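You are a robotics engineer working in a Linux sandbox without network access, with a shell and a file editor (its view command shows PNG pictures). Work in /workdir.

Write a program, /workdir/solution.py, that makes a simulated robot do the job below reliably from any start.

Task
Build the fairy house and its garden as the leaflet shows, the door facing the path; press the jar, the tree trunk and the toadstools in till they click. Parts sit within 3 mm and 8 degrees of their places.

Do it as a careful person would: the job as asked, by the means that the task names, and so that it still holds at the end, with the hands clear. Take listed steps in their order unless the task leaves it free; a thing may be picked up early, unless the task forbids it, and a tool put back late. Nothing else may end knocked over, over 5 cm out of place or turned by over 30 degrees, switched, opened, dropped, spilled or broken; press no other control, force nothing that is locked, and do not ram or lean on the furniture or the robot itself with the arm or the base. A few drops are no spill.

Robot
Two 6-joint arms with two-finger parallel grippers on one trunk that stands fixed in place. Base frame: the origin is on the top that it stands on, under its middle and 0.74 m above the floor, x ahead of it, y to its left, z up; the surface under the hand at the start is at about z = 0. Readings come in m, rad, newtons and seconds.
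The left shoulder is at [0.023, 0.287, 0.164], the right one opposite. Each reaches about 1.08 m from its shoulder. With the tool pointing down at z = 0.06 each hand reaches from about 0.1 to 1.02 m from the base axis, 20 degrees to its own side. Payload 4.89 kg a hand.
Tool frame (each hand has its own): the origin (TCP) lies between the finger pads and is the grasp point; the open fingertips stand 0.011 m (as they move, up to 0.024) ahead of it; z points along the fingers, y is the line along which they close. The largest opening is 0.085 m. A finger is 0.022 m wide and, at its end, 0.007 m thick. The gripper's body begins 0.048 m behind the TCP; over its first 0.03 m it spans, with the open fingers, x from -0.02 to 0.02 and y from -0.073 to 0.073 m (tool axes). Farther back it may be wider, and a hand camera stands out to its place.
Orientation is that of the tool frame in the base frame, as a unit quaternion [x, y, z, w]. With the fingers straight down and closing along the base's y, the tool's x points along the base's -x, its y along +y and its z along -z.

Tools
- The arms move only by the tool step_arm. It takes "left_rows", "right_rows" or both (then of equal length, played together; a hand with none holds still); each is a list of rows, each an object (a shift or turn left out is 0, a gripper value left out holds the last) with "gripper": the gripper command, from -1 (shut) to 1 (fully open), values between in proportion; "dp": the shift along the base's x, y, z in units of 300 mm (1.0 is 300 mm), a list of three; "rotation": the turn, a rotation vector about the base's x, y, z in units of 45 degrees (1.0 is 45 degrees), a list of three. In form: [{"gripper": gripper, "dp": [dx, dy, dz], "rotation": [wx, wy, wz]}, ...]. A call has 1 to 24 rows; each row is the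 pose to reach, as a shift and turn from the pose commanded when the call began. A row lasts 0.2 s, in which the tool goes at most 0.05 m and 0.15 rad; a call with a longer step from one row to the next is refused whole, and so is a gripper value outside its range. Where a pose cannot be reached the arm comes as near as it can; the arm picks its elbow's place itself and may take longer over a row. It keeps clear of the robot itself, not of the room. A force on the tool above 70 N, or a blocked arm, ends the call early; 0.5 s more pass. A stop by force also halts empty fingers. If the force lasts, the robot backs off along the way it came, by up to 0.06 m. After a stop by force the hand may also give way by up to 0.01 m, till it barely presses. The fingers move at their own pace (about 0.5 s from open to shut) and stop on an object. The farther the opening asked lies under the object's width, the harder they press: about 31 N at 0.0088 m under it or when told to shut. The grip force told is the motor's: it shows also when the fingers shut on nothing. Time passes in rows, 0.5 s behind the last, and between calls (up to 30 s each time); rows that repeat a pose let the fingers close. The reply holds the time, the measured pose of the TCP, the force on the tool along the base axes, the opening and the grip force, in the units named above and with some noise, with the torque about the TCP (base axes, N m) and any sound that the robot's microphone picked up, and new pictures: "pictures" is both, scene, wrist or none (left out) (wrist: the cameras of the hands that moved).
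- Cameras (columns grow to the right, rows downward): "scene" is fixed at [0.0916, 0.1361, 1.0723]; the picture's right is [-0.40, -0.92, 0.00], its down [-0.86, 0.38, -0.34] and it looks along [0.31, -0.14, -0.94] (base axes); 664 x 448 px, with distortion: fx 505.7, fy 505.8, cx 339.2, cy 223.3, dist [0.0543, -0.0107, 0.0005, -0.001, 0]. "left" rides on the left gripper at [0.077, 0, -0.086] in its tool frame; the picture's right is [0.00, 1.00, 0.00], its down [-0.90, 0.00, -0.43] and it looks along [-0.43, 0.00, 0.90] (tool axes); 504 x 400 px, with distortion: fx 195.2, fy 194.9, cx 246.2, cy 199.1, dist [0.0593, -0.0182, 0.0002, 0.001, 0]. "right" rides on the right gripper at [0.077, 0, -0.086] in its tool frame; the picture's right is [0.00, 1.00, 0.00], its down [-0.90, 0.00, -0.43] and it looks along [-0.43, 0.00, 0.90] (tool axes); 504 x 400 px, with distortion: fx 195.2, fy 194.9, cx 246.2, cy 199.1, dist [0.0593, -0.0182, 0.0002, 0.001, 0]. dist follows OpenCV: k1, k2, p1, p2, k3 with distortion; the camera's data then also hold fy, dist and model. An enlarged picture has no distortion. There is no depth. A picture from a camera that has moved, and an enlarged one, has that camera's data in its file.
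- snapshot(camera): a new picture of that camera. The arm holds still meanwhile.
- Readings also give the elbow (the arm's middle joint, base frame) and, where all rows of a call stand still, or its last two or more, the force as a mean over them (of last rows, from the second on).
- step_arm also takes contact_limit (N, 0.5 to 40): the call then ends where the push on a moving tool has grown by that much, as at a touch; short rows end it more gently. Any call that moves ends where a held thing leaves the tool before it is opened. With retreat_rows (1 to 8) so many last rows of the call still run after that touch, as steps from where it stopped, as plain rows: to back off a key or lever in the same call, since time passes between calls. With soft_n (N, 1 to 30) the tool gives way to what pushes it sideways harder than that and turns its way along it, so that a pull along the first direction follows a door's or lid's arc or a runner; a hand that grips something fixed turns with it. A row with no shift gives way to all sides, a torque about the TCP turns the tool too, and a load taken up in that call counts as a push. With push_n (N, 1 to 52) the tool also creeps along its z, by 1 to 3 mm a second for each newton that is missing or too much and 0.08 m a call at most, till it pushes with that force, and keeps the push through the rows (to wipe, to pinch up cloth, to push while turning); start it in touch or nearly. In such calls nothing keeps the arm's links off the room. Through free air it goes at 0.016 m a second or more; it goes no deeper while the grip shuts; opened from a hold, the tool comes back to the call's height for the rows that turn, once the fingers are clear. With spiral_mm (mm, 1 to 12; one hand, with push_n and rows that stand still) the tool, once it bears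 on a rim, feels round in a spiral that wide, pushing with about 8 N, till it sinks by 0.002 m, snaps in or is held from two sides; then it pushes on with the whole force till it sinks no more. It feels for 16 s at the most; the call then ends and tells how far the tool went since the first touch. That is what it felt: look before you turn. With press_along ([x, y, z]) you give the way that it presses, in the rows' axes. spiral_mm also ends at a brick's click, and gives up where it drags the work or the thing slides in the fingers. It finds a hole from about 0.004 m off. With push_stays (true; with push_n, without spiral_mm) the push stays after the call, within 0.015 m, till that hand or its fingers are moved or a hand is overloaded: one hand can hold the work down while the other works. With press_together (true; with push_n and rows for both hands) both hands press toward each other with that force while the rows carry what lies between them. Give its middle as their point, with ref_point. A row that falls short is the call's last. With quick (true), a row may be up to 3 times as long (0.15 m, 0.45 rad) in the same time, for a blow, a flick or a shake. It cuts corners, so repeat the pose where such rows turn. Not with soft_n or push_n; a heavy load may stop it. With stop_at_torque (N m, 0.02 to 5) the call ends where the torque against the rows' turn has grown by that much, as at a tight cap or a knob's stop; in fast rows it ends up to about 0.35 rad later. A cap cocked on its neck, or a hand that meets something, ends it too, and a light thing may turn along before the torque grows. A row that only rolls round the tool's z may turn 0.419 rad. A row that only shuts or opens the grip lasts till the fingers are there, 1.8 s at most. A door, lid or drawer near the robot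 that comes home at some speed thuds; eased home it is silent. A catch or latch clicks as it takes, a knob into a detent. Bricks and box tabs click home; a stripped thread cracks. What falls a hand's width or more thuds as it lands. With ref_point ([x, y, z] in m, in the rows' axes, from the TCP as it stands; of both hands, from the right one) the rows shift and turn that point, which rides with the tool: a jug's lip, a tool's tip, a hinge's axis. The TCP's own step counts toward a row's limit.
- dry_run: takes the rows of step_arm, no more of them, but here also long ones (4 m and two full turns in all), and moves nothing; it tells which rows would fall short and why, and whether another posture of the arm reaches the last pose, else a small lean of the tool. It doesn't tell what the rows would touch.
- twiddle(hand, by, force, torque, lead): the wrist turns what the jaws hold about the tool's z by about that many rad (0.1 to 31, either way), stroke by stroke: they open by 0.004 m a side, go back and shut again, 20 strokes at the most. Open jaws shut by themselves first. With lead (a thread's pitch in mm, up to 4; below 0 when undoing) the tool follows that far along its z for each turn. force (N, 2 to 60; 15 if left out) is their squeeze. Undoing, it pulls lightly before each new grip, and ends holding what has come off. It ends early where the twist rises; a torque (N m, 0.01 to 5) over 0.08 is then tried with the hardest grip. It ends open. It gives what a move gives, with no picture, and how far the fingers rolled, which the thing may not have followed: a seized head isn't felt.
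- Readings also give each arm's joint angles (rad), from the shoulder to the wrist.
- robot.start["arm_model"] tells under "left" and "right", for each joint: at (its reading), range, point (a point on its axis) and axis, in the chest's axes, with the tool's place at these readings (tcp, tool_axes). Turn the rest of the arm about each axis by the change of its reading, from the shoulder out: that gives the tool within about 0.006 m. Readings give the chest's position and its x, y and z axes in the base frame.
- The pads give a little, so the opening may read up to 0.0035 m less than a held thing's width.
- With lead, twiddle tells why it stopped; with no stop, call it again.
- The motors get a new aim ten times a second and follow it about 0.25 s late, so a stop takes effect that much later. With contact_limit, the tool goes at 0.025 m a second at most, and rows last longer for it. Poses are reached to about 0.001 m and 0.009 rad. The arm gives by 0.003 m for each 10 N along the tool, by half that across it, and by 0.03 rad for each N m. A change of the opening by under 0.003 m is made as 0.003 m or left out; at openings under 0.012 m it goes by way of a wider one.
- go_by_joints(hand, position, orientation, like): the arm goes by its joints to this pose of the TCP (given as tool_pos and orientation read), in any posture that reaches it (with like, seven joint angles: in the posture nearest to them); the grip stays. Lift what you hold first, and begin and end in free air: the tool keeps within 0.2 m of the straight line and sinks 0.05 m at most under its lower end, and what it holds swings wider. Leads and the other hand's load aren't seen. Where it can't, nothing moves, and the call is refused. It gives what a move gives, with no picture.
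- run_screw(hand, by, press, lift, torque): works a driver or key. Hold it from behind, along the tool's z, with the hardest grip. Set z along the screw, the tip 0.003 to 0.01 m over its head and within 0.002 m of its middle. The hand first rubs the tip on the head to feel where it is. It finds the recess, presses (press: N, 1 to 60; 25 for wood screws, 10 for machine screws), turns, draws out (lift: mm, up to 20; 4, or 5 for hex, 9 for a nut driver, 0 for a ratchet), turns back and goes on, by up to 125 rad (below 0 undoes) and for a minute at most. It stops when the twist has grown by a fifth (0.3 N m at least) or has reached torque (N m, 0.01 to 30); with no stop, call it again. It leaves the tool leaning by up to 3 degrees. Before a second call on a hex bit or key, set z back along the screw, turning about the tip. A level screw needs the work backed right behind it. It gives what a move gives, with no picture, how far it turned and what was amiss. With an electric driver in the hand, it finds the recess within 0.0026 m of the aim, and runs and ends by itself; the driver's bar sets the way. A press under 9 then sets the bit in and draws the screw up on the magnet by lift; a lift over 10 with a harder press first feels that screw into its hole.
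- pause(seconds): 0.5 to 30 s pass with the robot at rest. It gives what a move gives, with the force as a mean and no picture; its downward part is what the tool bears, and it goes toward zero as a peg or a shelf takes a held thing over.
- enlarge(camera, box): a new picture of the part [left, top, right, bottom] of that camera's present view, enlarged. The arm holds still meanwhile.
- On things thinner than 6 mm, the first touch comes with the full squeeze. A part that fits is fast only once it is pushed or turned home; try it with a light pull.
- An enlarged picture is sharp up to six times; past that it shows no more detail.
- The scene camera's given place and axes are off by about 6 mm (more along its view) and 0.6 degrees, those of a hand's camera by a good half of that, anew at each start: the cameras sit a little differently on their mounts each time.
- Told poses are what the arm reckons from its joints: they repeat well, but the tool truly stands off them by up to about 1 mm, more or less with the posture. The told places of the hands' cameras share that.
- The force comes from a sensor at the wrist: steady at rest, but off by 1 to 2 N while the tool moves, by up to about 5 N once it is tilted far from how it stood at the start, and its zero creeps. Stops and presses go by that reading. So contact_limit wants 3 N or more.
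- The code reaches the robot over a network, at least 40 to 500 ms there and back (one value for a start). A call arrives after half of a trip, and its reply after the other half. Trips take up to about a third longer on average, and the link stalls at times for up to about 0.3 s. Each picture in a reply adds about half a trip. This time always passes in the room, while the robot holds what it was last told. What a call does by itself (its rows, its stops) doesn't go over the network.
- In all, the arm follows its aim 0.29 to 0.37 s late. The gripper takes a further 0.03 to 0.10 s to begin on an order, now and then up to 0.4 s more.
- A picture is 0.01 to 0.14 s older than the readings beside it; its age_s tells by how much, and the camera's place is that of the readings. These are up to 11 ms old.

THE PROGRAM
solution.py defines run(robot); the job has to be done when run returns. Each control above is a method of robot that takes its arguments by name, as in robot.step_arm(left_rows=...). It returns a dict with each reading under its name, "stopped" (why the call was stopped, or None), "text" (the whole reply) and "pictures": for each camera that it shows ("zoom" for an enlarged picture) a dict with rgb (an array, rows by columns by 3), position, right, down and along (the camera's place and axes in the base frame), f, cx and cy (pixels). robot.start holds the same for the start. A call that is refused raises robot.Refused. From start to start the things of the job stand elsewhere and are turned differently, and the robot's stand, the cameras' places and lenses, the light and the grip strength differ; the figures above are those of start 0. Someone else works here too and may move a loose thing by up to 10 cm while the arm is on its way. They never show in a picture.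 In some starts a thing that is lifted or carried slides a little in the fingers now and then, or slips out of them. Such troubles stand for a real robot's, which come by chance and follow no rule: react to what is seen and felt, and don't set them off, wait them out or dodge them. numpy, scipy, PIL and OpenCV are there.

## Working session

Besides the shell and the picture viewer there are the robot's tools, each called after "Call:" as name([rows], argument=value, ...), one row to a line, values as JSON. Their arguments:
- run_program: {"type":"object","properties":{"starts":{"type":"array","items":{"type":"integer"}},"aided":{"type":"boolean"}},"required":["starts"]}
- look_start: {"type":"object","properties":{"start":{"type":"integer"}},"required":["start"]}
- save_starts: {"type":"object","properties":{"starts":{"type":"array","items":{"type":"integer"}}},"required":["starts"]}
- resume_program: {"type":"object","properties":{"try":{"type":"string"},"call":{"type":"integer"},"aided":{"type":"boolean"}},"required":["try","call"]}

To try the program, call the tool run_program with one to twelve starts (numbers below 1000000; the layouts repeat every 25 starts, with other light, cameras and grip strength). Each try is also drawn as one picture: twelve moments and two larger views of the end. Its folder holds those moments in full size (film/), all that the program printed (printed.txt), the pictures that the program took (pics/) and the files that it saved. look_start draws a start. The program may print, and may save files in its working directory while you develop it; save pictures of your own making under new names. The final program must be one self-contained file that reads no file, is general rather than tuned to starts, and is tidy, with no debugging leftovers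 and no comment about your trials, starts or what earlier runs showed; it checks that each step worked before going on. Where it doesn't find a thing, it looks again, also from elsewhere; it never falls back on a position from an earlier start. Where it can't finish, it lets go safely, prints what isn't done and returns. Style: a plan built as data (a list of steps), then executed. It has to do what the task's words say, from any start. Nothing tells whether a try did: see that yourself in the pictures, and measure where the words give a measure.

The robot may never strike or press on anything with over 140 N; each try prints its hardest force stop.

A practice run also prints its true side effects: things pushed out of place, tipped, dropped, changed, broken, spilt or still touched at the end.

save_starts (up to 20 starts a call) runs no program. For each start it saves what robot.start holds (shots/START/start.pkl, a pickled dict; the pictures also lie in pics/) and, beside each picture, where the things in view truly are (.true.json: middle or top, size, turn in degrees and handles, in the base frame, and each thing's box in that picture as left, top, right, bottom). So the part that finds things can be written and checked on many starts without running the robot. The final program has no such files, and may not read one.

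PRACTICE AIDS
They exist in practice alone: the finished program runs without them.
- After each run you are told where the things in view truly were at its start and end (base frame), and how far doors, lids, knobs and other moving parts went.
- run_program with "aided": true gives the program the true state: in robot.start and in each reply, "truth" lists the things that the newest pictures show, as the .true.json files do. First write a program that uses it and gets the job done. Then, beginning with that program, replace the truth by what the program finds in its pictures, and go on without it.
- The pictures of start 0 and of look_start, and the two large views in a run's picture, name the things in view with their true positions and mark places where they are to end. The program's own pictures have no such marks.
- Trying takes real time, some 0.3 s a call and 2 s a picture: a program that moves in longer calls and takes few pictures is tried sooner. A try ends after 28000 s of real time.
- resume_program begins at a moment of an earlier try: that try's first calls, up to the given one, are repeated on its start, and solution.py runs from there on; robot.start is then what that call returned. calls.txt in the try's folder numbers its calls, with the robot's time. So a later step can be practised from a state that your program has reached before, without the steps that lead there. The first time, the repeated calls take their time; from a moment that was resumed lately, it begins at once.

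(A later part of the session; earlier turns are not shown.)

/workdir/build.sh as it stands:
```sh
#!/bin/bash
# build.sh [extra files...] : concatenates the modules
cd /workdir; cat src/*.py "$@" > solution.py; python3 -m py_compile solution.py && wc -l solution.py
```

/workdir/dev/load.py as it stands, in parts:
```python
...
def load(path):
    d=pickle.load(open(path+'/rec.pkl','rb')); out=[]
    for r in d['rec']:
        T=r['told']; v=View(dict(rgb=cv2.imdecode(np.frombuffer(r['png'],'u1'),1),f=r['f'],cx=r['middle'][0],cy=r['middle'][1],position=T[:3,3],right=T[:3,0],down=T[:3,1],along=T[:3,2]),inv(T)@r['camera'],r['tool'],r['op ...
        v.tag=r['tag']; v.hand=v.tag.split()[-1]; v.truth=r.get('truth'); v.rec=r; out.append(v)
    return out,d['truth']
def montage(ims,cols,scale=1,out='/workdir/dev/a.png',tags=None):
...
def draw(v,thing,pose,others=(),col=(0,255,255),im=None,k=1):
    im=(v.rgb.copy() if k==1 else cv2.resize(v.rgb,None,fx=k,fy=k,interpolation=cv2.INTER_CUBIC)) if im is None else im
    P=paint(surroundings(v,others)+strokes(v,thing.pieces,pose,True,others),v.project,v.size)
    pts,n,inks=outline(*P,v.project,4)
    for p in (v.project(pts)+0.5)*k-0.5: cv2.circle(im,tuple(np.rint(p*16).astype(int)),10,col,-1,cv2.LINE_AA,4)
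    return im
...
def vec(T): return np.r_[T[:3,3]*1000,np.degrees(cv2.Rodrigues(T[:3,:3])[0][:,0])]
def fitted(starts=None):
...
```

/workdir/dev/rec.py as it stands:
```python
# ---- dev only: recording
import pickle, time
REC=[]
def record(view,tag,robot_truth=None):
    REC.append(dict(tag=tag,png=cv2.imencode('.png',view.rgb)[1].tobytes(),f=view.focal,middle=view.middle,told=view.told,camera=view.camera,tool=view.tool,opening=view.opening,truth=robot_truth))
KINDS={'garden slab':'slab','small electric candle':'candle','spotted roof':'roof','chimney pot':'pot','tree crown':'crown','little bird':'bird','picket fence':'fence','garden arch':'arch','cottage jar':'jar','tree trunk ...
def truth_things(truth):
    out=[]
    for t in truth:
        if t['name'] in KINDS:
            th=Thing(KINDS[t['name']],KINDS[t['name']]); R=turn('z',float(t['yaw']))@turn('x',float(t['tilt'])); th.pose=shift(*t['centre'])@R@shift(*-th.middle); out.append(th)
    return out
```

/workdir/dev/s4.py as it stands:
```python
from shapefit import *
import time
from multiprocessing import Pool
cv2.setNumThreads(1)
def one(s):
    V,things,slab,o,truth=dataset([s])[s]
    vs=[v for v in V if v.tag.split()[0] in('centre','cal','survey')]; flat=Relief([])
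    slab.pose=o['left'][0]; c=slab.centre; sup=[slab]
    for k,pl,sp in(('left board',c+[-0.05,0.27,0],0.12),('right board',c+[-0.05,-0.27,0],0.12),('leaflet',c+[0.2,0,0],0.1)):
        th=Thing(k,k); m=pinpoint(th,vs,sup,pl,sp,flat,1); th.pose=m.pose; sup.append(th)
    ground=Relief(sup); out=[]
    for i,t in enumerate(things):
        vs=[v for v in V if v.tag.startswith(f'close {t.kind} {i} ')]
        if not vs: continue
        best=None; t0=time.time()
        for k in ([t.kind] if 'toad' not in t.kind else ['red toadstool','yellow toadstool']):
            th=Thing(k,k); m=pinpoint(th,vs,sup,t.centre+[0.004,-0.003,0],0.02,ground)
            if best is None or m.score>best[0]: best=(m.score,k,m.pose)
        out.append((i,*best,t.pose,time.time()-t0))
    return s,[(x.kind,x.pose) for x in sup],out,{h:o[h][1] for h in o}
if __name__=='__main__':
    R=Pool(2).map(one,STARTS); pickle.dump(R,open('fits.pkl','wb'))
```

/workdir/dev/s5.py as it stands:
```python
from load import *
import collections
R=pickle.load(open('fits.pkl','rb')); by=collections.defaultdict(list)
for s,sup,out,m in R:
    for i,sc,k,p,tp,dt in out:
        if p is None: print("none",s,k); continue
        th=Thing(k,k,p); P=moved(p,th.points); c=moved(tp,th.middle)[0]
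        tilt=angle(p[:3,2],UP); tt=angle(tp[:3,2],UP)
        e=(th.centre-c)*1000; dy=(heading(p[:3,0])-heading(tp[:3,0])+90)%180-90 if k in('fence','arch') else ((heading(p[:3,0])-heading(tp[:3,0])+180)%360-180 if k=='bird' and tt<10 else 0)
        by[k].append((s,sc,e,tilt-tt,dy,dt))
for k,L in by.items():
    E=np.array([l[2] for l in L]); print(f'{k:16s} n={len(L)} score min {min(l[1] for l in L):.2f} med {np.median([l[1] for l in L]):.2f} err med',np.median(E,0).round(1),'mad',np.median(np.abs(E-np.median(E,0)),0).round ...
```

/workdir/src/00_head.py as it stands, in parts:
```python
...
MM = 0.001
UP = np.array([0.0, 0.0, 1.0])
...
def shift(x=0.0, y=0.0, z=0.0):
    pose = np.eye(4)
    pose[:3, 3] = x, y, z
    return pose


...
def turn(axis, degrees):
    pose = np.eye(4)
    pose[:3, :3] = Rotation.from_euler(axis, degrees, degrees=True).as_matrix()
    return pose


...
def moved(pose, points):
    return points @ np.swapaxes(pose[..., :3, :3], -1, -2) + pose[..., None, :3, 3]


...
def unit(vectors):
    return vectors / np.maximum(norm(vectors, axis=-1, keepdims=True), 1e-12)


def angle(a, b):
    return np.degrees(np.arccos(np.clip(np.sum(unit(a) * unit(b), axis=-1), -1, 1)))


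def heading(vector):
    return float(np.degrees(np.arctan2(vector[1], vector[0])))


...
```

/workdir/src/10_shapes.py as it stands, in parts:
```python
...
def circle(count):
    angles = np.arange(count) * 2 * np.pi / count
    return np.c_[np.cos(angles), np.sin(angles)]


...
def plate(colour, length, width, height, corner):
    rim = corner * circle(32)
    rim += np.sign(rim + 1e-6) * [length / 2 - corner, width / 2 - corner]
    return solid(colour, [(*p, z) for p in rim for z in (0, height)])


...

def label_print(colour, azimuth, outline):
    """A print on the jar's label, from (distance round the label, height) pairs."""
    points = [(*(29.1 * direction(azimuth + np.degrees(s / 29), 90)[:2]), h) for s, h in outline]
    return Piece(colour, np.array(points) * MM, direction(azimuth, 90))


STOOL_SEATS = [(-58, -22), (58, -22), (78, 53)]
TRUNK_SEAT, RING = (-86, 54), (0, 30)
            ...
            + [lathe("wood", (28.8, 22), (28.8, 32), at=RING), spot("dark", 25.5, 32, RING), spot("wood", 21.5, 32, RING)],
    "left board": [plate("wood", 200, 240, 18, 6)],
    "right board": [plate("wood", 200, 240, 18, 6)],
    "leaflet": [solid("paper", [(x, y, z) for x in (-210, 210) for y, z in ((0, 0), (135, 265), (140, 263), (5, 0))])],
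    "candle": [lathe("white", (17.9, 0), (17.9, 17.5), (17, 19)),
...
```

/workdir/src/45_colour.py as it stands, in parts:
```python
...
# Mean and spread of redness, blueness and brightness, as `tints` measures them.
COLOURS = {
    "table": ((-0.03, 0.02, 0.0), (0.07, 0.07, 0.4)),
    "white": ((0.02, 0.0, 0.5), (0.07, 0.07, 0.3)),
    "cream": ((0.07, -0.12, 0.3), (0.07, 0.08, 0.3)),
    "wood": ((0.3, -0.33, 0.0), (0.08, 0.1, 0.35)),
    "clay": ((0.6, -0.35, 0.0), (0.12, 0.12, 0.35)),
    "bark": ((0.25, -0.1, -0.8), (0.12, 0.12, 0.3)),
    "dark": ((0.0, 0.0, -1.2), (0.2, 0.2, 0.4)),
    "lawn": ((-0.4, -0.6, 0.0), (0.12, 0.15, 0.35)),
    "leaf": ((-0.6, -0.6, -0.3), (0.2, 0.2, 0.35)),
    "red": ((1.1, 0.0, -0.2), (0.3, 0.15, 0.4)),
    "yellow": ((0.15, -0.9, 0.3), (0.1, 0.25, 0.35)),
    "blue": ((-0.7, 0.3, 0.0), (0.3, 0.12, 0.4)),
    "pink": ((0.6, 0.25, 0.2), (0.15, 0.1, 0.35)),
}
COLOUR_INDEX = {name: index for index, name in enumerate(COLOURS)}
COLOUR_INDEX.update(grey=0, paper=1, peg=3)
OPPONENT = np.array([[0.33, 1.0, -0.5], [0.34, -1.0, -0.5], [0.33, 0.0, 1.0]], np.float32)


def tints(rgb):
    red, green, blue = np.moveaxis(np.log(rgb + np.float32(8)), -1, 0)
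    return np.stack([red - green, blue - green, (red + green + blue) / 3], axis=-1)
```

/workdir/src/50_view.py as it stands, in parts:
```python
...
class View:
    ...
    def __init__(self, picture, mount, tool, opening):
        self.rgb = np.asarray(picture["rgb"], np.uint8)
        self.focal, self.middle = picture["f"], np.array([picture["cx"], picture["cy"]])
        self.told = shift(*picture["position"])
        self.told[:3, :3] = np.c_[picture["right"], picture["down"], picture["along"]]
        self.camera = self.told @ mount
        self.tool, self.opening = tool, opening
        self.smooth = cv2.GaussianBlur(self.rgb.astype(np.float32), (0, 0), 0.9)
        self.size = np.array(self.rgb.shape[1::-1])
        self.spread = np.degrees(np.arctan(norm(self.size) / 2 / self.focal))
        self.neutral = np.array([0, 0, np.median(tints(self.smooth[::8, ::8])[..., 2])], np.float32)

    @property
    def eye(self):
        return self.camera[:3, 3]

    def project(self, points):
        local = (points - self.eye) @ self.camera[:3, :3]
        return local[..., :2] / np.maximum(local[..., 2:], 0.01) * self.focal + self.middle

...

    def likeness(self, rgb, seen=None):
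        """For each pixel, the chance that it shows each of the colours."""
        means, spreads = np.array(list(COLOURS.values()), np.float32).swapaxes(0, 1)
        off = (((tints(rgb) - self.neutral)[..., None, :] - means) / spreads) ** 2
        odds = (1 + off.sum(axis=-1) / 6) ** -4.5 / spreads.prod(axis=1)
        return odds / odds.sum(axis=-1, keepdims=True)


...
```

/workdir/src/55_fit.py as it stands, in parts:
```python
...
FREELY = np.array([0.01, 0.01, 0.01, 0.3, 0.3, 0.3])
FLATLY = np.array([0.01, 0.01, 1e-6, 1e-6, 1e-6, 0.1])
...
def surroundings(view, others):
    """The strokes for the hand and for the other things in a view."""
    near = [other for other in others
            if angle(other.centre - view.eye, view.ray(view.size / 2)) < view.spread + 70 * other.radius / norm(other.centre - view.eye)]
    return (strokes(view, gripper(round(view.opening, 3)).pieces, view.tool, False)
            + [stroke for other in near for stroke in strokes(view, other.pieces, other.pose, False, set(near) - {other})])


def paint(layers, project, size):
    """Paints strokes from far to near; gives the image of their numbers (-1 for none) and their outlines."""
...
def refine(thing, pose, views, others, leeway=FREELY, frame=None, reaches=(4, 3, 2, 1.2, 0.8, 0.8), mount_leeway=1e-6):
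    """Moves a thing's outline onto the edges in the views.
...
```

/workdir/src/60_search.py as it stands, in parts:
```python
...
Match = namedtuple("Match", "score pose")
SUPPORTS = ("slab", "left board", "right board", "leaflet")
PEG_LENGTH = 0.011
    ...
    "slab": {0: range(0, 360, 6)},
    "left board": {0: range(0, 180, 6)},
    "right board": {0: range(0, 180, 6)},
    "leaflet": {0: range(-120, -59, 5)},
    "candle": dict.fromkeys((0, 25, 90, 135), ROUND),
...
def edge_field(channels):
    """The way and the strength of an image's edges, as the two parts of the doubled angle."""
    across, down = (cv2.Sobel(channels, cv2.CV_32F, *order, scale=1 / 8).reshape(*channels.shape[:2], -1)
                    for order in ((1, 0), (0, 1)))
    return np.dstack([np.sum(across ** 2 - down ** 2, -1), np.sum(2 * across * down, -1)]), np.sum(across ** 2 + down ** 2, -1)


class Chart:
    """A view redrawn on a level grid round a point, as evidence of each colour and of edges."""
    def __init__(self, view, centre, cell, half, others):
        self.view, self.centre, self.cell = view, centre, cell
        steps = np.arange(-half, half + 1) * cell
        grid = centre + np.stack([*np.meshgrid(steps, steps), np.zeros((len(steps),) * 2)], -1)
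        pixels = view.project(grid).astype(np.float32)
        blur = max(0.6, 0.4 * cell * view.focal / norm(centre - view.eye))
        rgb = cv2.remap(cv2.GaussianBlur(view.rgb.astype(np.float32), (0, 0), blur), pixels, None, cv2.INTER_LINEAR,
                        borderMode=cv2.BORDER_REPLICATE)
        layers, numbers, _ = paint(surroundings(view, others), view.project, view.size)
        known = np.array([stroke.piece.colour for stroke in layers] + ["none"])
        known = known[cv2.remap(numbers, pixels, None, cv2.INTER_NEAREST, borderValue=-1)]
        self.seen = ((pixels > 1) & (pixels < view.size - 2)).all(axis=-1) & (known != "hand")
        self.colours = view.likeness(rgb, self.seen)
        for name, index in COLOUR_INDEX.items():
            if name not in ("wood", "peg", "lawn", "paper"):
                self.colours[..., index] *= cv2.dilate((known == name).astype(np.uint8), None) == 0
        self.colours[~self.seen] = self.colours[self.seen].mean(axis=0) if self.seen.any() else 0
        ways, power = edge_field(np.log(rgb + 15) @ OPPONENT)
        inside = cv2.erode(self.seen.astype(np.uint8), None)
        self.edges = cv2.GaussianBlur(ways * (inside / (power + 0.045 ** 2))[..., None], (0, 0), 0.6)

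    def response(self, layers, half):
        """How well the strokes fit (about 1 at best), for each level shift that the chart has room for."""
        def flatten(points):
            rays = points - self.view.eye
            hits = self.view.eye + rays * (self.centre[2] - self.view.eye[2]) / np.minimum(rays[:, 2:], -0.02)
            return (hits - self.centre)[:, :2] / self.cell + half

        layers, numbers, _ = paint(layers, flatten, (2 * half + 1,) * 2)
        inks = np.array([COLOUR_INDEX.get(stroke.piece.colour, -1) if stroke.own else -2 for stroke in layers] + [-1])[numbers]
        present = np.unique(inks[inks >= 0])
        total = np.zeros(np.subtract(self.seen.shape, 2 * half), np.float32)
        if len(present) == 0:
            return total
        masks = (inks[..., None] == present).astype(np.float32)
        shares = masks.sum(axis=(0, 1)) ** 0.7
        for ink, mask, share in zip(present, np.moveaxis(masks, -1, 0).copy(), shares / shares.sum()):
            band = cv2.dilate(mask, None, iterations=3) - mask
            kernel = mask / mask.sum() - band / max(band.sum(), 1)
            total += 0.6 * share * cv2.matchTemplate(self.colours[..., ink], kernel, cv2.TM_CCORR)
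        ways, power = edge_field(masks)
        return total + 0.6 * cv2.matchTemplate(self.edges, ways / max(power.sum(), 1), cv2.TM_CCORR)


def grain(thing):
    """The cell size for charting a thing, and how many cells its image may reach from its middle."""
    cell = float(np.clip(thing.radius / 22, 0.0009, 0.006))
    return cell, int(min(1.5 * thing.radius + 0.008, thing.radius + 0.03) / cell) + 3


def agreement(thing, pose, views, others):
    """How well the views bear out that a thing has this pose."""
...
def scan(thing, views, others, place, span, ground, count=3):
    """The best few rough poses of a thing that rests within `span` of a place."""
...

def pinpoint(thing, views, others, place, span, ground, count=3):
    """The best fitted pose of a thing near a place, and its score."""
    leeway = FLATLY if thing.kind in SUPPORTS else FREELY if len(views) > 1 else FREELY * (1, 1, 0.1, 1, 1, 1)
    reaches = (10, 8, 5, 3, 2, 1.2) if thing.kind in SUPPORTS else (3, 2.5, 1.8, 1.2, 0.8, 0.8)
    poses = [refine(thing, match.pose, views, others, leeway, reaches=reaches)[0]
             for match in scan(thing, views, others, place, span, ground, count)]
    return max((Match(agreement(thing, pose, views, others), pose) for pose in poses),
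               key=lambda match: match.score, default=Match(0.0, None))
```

```bash
cd /workdir && python3 - <<'EOF'
import re
p='src/45_colour.py'; s=open(p).read()
a=s.index('COLOURS = {'); b=s.index('OPPONENT')
s=s[:a]+'''COLOURS = {
    "table": ((-0.03, -0.03, 0.05), (0.05, 0.055, 0.33)),
    "wood": ((0.24, -0.31, -0.07), (0.055, 0.08, 0.3)),
    "lawn": ((-0.35, -0.55, -0.15), (0.07, 0.08, 0.33)),
    "white": ((0.03, -0.04, 0.48), (0.05, 0.055, 0.28)),
    "cream": ((0.06, -0.14, 0.28), (0.05, 0.055, 0.28)),
    "clay": ((0.56, -0.46, -0.4), (0.1, 0.15, 0.45)),
    "bark": ((0.27, -0.18, -0.88), (0.07, 0.08, 0.3)),
    "dark": ((-0.2, -0.3, -1.5), (0.3, 0.3, 0.45)),
    "leaf": ((-0.48, -0.62, -0.6), (0.2, 0.15, 0.38)),
    "red": ((1.0, -0.1, -0.35), (0.25, 0.12, 0.4)),
    "yellow": ((0.18, -0.95, 0.1), (0.08, 0.28, 0.33)),
    "blue": ((-0.67, 0.25, -0.16), (0.22, 0.08, 0.35)),
    "pink": ((0.57, 0.19, 0.09), (0.1, 0.08, 0.35)),
}
COLOUR_INDEX = {name: index for index, name in enumerate(COLOURS)}
COLOUR_INDEX.update(grey=COLOUR_INDEX["table"], paper=COLOUR_INDEX["white"], peg=COLOUR_INDEX["wood"])
MEANS, SPREADS = np.array(list(COLOURS.values()), np.float32).swapaxes(0, 1)
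GROUNDS = [COLOUR_INDEX[name] for name in ("table", "wood", "lawn")]
'''+s[b:]
open(p,'w').write(s)
p='src/50_view.py'; s=open(p).read()
s=s.replace('''        self.neutral = np.array([0, 0, np.median(tints(self.smooth[::8, ::8])[..., 2])], np.float32)
''','''        self.cast = np.zeros(3, np.float32)
        self.balance(self.smooth[::8, ::8].reshape(-1, 3))

    def balance(self, sample):
        """Finds the picture's colour cast and exposure from the large surfaces in it."""
        self.cast[2] = np.median(tints(sample)[:, 2])
        for _ in range(3):
            chances = self.likeness(sample)[:, GROUNDS, None]
            off = tints(sample)[:, None] - self.cast - MEANS[GROUNDS]
            self.cast += np.sum(chances * off, axis=(0, 1)) / (chances.sum() + 0.1 * len(sample))
''')
s=s.replace('''    def likeness(self, rgb, seen=None):
        """For each pixel, the chance that it shows each of the colours."""
        means, spreads = np.array(list(COLOURS.values()), np.float32).swapaxes(0, 1)
        off = (((tints(rgb) - self.neutral)[..., None, :] - means) / spreads) ** 2
        odds = (1 + off.sum(axis=-1) / 6) ** -4.5 / spreads.prod(axis=1)
''','''    def likeness(self, rgb):
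        """For each pixel, the chance that it shows each of the colours."""
        off = (((tints(rgb) - self.cast)[..., None, :] - MEANS) / SPREADS) ** 2
        odds = (1 + off.sum(axis=-1) / 6) ** -4.5 / SPREADS.prod(axis=1)
''')
open(p,'w').write(s)
p='src/60_search.py'; s=open(p).read()
s=s.replace('view.likeness(rgb, self.seen)','view.likeness(rgb)')
open(p,'w').write(s)
EOF
./build.sh dev/rec.py && cd dev && cat > v2.py <<'EOF'
from load import *
PAL=np.array([(120,130,130),(190,130,70),(90,180,70),(255,255,255),(255,235,170),(230,110,40),(90,50,30),(0,0,0),(20,100,30),(230,0,0),(255,230,0),(0,120,255),(255,110,200)],'f4')
ims=[]
for s,tags in ((8,('survey left','survey right','close fence','close red')),(2,('survey left','survey right','close jar','close candle')),(16,('survey left','survey right','close jar','close trunk'))):
    V,truth=load(f'/workdir/runs/011_start{s}')
    vs=[[v for v in V if v.tag.startswith(t)][0] for t in tags]
    print([v.cast.round(2).tolist() for v in vs])
    ims+=[v.rgb for v in vs]+[(v.likeness(v.smooth)@PAL).astype('u1') for v in vs]
montage(ims,4,0.7)
EOF
python3 v2.py
```

```text
958 solution.py
[[0.05000000074505806, -0.05999999865889549, 4.659999847412109], [0.11999999731779099, -0.05999999865889549, 4.46999979019165], [0.10999999940395355, -0.07000000029802322, 4.239999771118164], [0.11999999731779099, -0.05999999865889549, 4.389999866485596]]
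[[-0.07999999821186066, 0.09000000357627869, 4.960000038146973], [-0.07000000029802322, 0.07999999821186066, 4.880000114440918], [-0.07999999821186066, 0.07999999821186066, 4.820000171661377], [-0.07999999821186066, 0.10999999940395355, 4.900000095367432]]
[[-0.019999999552965164, 0.009999999776482582, 4.769999980926514], [-0.019999999552965164, 0.019999999552965164, 4.670000076293945], [-0.009999999776482582, 0.0, 4.599999904632568], [-0.009999999776482582, 0.009999999776482582, 4.559999942779541]]
```

View /workdir/dev/a.png

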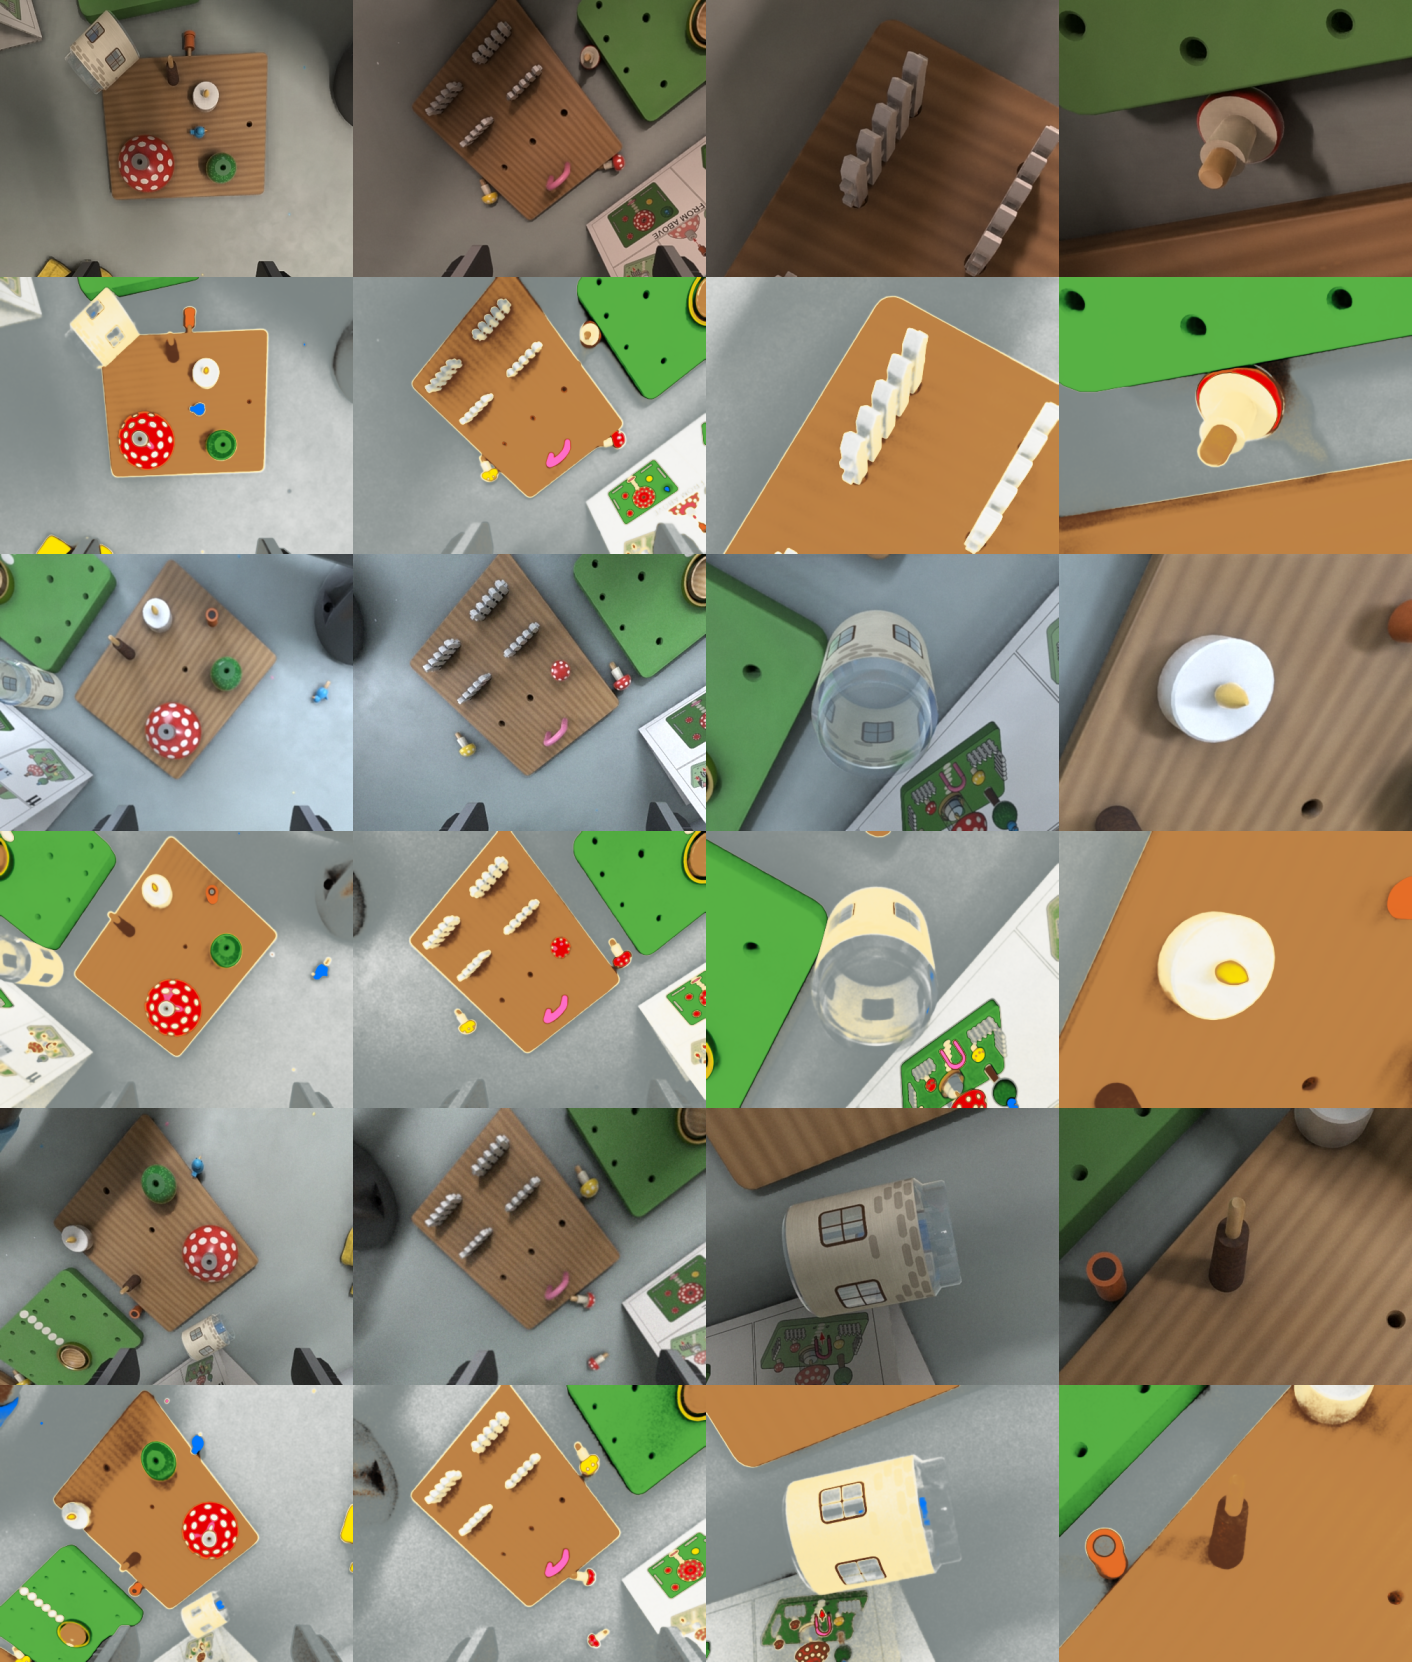

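```bash
cd /workdir && python3 - <<'EOF'
p='src/50_view.py'; s=open(p).read()
s=s.replace('''        return odds / odds.sum(axis=-1, keepdims=True)
''','''        return odds / odds.sum(axis=-1, keepdims=True) @ PASSES_FOR
''')
open(p,'w').write(s)
p='src/45_colour.py'; s=open(p).read()
s=s.replace('''OPPONENT =''','''PASSES_FOR = np.eye(len(COLOURS), dtype=np.float32)      # white takes on the tint of what is near it
PASSES_FOR[[COLOUR_INDEX["cream"], COLOUR_INDEX["table"]], COLOUR_INDEX["white"]] = 0.8, 0.3
OPPONENT =''')
open(p,'w').write(s)

p='src/10_shapes.py'; s=open(p).read()
a=s.index('def label_print'); b=s.index('STOOL_SEATS')
s=s[:a]+s[b:]
s=s.replace('''    "left board": [plate("wood", 200, 240, 18, 6)],
    "right board": [plate("wood", 200, 240, 18, 6)],
''','''    "board": [plate("wood", 200, 240, 18, 6)],
''')
open(p,'w').write(s)

p='src/60_search.py'; s=open(p).read()
s=s.replace('("slab", "left board", "right board", "leaflet")','("slab", "board", "leaflet")')
s=s.replace('''    "left board": {0: range(0, 180, 6)},
    "right board": {0: range(0, 180, 6)},
''','''    "board": {0: range(0, 180, 6)},
''')
a=s.index('        layers, numbers, _ = paint(surroundings(view, others)'); b=s.index('def grain')
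s=s[:a]+'''        layers, numbers, _ = paint(surroundings(view, others), view.project, view.size)
        numbers = cv2.remap(numbers, pixels, None, cv2.INTER_NEAREST, borderValue=-1)
        known = np.array([stroke.piece.colour for stroke in layers] + ["none"])[numbers]
        self.seen = ((pixels > 1) & (pixels < view.size - 2)).all(axis=-1) & (known != "hand")
        self.paper = known == "paper"
        self.colours = view.likeness(rgb)
        for name in set(COLOURS) - {"wood", "lawn"}:
            self.colours[..., COLOUR_INDEX[name]] *= cv2.dilate((known == name).astype(np.uint8), None) == 0
        self.colours[~self.seen] = self.colours[self.seen].mean(axis=0) if self.seen.any() else 0
        ways, power = edge_field(np.log(rgb + 15) @ OPPONENT)
        unexplained = cv2.erode(self.seen.astype(np.uint8), None) & (cv2.dilate(numbers, None) == cv2.erode(numbers, None))
        self.edges = cv2.GaussianBlur(ways * (unexplained / (power + 0.045 ** 2))[..., None], (0, 0), 0.6)

    def response(self, layers, half):
        """How well the strokes fit (about 1 at best), for each level shift that the chart has room for."""
        def flatten(points):
            rays = points - self.view.eye
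            hits = self.view.eye + rays * (self.centre[2] - self.view.eye[2]) / np.minimum(rays[:, 2:], -0.02)
            return (hits - self.centre)[:, :2] / self.cell + half

        layers, numbers, _ = paint(layers, flatten, (2 * half + 1,) * 2)
        inks = np.array([2 * COLOUR_INDEX.get(stroke.piece.colour, -1) + (stroke.piece.faces is not None)
                         if stroke.own else -1 for stroke in layers] + [-1])[numbers]
        present = np.unique(inks[inks >= 0])
        colours, printed = np.divmod(present, 2)
        total = np.zeros(np.subtract(self.seen.shape, 2 * half), np.float32)
        if printed.all():
            return total
        masks = (inks[..., None] == present).astype(np.float32)
        shares = masks.sum(axis=(0, 1)) ** 0.7
        shares = np.where(printed, 0.2, shares / shares[printed == 0].sum())
        for colour, mask, share in zip(colours, np.moveaxis(masks, -1, 0).copy(), shares):
            band = cv2.dilate(mask, None, iterations=3) - mask
            kernel = mask / mask.sum() - band / max(band.sum(), 1)
            total += 0.6 * share * cv2.matchTemplate(self.colours[..., colour], kernel, cv2.TM_CCORR)
        ways, power = edge_field(masks)
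        return total + 0.6 * cv2.matchTemplate(self.edges, ways / max(power.sum(), 1), cv2.TM_CCORR)


'''+s[b:]
a=s.index('def pinpoint')
s=s[:a]+'''def pinpoint(thing, views, others, place, span, ground, count=3, guesses=()):
    """The best fitted pose of a thing near a place, and its score."""
    leeway = FLATLY if thing.kind in SUPPORTS else FREELY if len(views) > 1 else FREELY * (1, 1, 0.1, 1, 1, 1)
    reaches = (10, 8, 5, 3, 2, 1.2) if thing.kind in SUPPORTS else (3, 2.5, 1.8, 1.2, 0.8, 0.8)
    rough = [match.pose for match in scan(thing, views, others, place, span, ground, count)] if count else []
    poses = [refine(thing, pose, views, others, leeway, reaches=reaches)[0] for pose in [*guesses, *rough]]
    return max((Match(agreement(thing, pose, views, others), pose) for pose in poses),
               key=lambda match: match.score, default=Match(0.0, None))


def hunches(thing, views, others, place, span, count=5):
    """The places where the views show a patch of the thing's main colour that nothing known explains."""
    main = max(thing.pieces, key=lambda piece: piece.size)
    cell, half = 0.003, int(span / 0.003)
    centre, width = np.r_[place[:2], 0.025], max(np.sort(np.ptp(main.points, axis=0))[1] / 4 / cell, 1.0)
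    votes, voters = 0, 0
    for view in views:
        chart = Chart(view, centre, cell, half, others)
        usable = chart.seen & ~chart.paper
        patch = np.maximum(chart.colours[..., COLOUR_INDEX[main.colour]] - 0.35, 0) * usable
        patch = cv2.GaussianBlur(patch, (0, 0), width) - cv2.GaussianBlur(patch, (0, 0), 4 * width)
        votes, voters = votes + cv2.dilate(patch, None, iterations=2), voters + usable
    votes = cv2.GaussianBlur(votes / np.maximum(voters, 1.5), (0, 0), 1.5)
    places = []
    while len(places) < count and votes.max() > 0.004:
        row, column = np.unravel_index(votes.argmax(), votes.shape)
        places.append(centre + cell * np.array([column - half, row - half, 0]))
        cv2.circle(votes, (int(column), int(row)), int(max(0.025, 0.8 * thing.radius) / cell), 0, -1)
    return places
'''
open(p,'w').write(s)

open('src/65_label.py','w').write('''# ---------------------------------------------------------------- the jar's label

LABEL_RADIUS, LABEL_MIDDLE = 0.029, 0.04525
STONES = np.arange(16.5, 23, 0.5) * MM          # heights of the stonework, next to the mouth
DOOR = np.arange(22, 46, 1.0) * MM              # heights at which the door has its full width
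DOOR_WIDTH = 46
UPENDED = shift(z=2 * LABEL_MIDDLE) @ turn("x", 180)


def unwrap(pose, view, heights):
    """A band of the label as the view shows it, a column a degree, and how squarely each column is seen."""
    normals = np.c_[circle(360), np.zeros(360)]
    points = moved(pose, LABEL_RADIUS * normals + heights[:, None, None] * UP)
    pixels = view.project(points).astype(np.float32)
    facing = np.sum(unit(view.eye - points[0]) * (normals @ pose[:3, :3].T), axis=-1)
    inside = ((pixels > 0) & (pixels < view.size - 1)).all(axis=(0, 2))
    return cv2.remap(view.smooth, pixels, None, cv2.INTER_LINEAR), np.maximum(facing - 0.25, 0) * inside


def stonework(pose, views):
    """How much pattern the label has where the stones should be."""
    total = 0.0
    for view in views:
        band, facing = unwrap(pose, view, STONES)
        total += np.sum(facing * np.minimum(tints(band)[..., 2].std(axis=0), 0.15))
    return total


def read_label(pose, views):
    """The jar's pose with the mouth at the right end and the door in its place, and whether the door was seen."""
    pose = max(pose, pose @ UPENDED, key=lambda way: stonework(way, views))
    blue, weight = np.zeros(360), np.zeros(360)
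    for view in views:
        band, facing = unwrap(pose, view, DOOR)
        blue += facing * view.likeness(band)[..., COLOUR_INDEX["blue"]].mean(axis=0)
        weight += facing
    blue = np.where(weight > 0.05, blue / np.maximum(weight, 1e-6) - 0.5, 0)
    offsets = (np.arange(360) - np.arange(360)[:, None] + 180) % 360 - 180
    template = np.where(np.abs(offsets) <= DOOR_WIDTH / 2, 1, -1) * (np.abs(offsets) <= DOOR_WIDTH / 2 + 10)
    door = int(np.argmax(template @ blue))
    if template[door] @ blue < 0.35 * np.abs(template[door]).sum():
        return pose, False
    share = np.abs(template[door]) * (blue + 0.5)
    return pose @ turn("z", door + offsets[door] @ share / share.sum() + 90), True
''')
EOF
sed -i 's/for k,pl,sp in(("left board"/XX/; ' dev/s4.py
python3 - <<'EOF'
p='/workdir/dev/s4.py'; s=open(p).read()
s=s.replace("(('left board',c+[-0.05,0.27,0],0.12),('right board',c+[-0.05,-0.27,0],0.12),('leaflet',c+[0.2,0,0],0.1))","(('board',c+[-0.05,0.27,0],0.14),('board',c+[-0.05,-0.27,0],0.14),('leaflet',np.array([0.55,c[1],0]),0.17))")
s=s.replace("th.pose=m.pose; sup.append(th)","th.pose=m.pose; sup.append(th)\n    tl=[t for t in truth if 'leaflet' in t['name']]; print(s,'leaflet %.2f'%m.score,vec(m.pose).round(0),[(t['centre'],t['yaw']) for t in tl],flush=True)")
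open(p,'w').write(s)
EOF
cd /workdir && ./build.sh dev/rec.py && cd dev && time python3 s4.py && python3 s5.py
```

```text
1018 solution.py
0 leaflet 0.82 [557. -86.   0.   0.   0. -85.] []
2 leaflet 0.48 [509.  43.   0.  -0.   0. -94.] []
3 leaflet 0.57 [563.  66.   0.  -0.   0. -90.] []
1 leaflet 0.54 [463. 169.   0.  -0.   0. -92.] []
6 leaflet 0.57 [536. 140.   0.  -0.   0. -86.] []
8 leaflet 0.58 [558.  62.   0.  -0.   0. -89.] []
7 leaflet 0.63 [541. 316.   0.  -0.  -0. -89.] []
9 leaflet 0.47 [514. -50.   0.  -0.   0. -90.] []
10 leaflet 0.46 [489. -69.   0.   0.   0. -87.] []
16 leaflet 0.43 [456.   1.   0.  -0.   0. -90.] []
13 leaflet 0.01 [ 647.  307.   -0.   -0.   -0. -119.] []
21 leaflet 0.46 [514.  17.   0.   0.   0. -89.] [([0.608, 0.017, 0.133], -89.0)]
candle           n=12 score min 0.59 med 0.80 err med [0.1 0.4 0.3] mad [0.3 0.4 0.2] tilt 0.2 t 1.1 | bad: []
roof             n=12 score min 0.62 med 0.65 err med [ 0.2  0.2 -0.2] mad [0.3 0.6 0.4] tilt 0.2 t 0.8 | bad: []
pot              n=12 score min 0.74 med 0.91 err med [0.2 0.2 0.1] mad [0.2 0.6 0.3] tilt 0.2 t 1.8 | bad: []
crown            n=12 score min 0.74 med 0.77 err med [-0.1  0.3  0.7] mad [0.3 0.6 0.2] tilt 1.9 t 1.0 | bad: []
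bird             n=12 score min 0.74 med 0.83 err med [0.3 0.2 0.5] mad [0.3 0.5 0.3] tilt 3.5 t 5.8 | bad: [(0, 0.85, [0.5, 0.7, 0.4], 6, -1)]
fence            n=47 score min 0.69 med 0.77 err med [ 0.4 -0.   0.2] mad [0.3 0.3 0.4] tilt 0.2 t 2.4 | bad: []
arch             n=12 score min 0.80 med 0.85 err med [ 0.2 -0.1 -0.6] mad [0.2 0.5 0.3] tilt 0.2 t 2.2 | bad: []
jar              n=12 score min 0.48 med 0.60 err med [-0.5  0.1  0.4] mad [1.5 1.2 0.9] tilt 0.6 t 0.9 | bad: [(0, 0.54, [9.1, -8.5, 1.5], 1, 0), (1, 0.55, [0.5, 0.2, -3.0], 0, 0), (2, 0.6, [-0.1, 1.3, -9.4], -180, 0), (3, 0.61, [-7.4, -10.1, 1.2], 1, 0), (6, 0.68, [-9.7, -6.1, -0.5], 0, 0), (7, 0.64, [-11.2, -5.1, 0.3], -1, 0), (8, 0.64, [-10.2, -4.1, 0.7], 1, 0)]
trunk            n=12 score min 0.62 med 0.66 err med [ 0.1  0.2 -0.6] mad [0.3 0.4 0.4] tilt 0.2 t 1.5 | bad: []
red toadstool    n=24 score min 0.51 med 0.71 err med [ 0.4 -0.1  0.4] mad [0.4 0.5 0.4] tilt 0.7 t 6.1 | bad: [(1, 0.78, [0.5, -0.3, 2.8], 4, 0)]
yellow toadstool n=12 score min 0.73 med 0.79 err med [ 0.5 -0.2  0.3] mad [0.7 0.6 0.7] tilt 1.6 t 5.4 | bad: [(3, 0.79, [2.4, -0.9, 0.2], 1, 0), (8, 0.73, [2.2, -0.8, -0.4], -3, 0)]
real	5m18.070s
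user	10m4.901s
sys	0m1.196s
```

```bash
cd /workdir/dev && cat > s8.py <<'EOF'
from load import *
for s,V,sup,parts in fitted():
    for th in parts:
        if th.kind=='jar':
            a,b=stonework(th.pose,th.views),stonework(th.pose@UPENDED,th.views)
            p,seen=read_label(th.pose,th.views); c=moved(th.true,th.middle)[0]
            print(s,'%.1f %.1f'%(a,b),((moved(p,th.middle)[0]-c)*1000).round(1),'tilt %.0f/%.0f'%(angle(p[:3,2],UP),angle(th.true[:3,2],UP)),seen,'yaw %.1f/%.1f'%(heading(p[:3,0]),heading(th.true[:3,0])))
EOF
python3 s8.py
```

```text
0 1.3 8.9 [0.  0.1 1.3] tilt 89/90 False yaw -133.6/136.0
1 0.2 0.1 [ 0.5  0.2 -3. ] tilt 0/0 False yaw -2.9/-59.0
2 0.1 0.8 [-0.1  1.2  3.1] tilt 180/180 False yaw 3.8/-76.0
3 0.9 8.2 [ 0.8 -0.6  1. ] tilt 89/90 False yaw 139.2/-40.0
6 1.1 10.1 [ 0.9  0.5 -0.5] tilt 90/90 False yaw 122.1/33.0
7 1.1 9.7 [0.  0.4 0.5] tilt 91/90 False yaw 116.3/27.0
8 1.0 8.9 [0.8 1.9 0.6] tilt 89/90 False yaw 118.7/131.0
9 10.6 0.9 [-0.7  0.1  0.7] tilt 90/90 False yaw -1.6/-2.0
10 11.2 1.2 [0.6 0.4 0.1] tilt 90/90 False yaw -97.2/-40.0
13 8.8 11.2 [-14.9   0.5  -1.9] tilt 86/90 False yaw -90.2/0.0
16 9.0 0.9 [-0.3  1.4  0.5] tilt 90/90 False yaw -7.3/-7.0
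21 0.1 0.2 [ 0.5  0.3 -2.3] tilt 1/0 False yaw 3.5/-54.0
```

```bash
cd /workdir/dev && cat > s9.py <<'EOF'
from load import *
ims=[]
for s,V,sup,parts in fitted([13,1,21,2]):
    for th in parts:
        if th.kind=='jar':
            p,seen=read_label(th.pose,th.views)
            ims+=[draw(v,th,p,sup) for v in th.views]
montage(ims,4,0.9)
EOF
python3 s9.py
```

```text
(no output)
```

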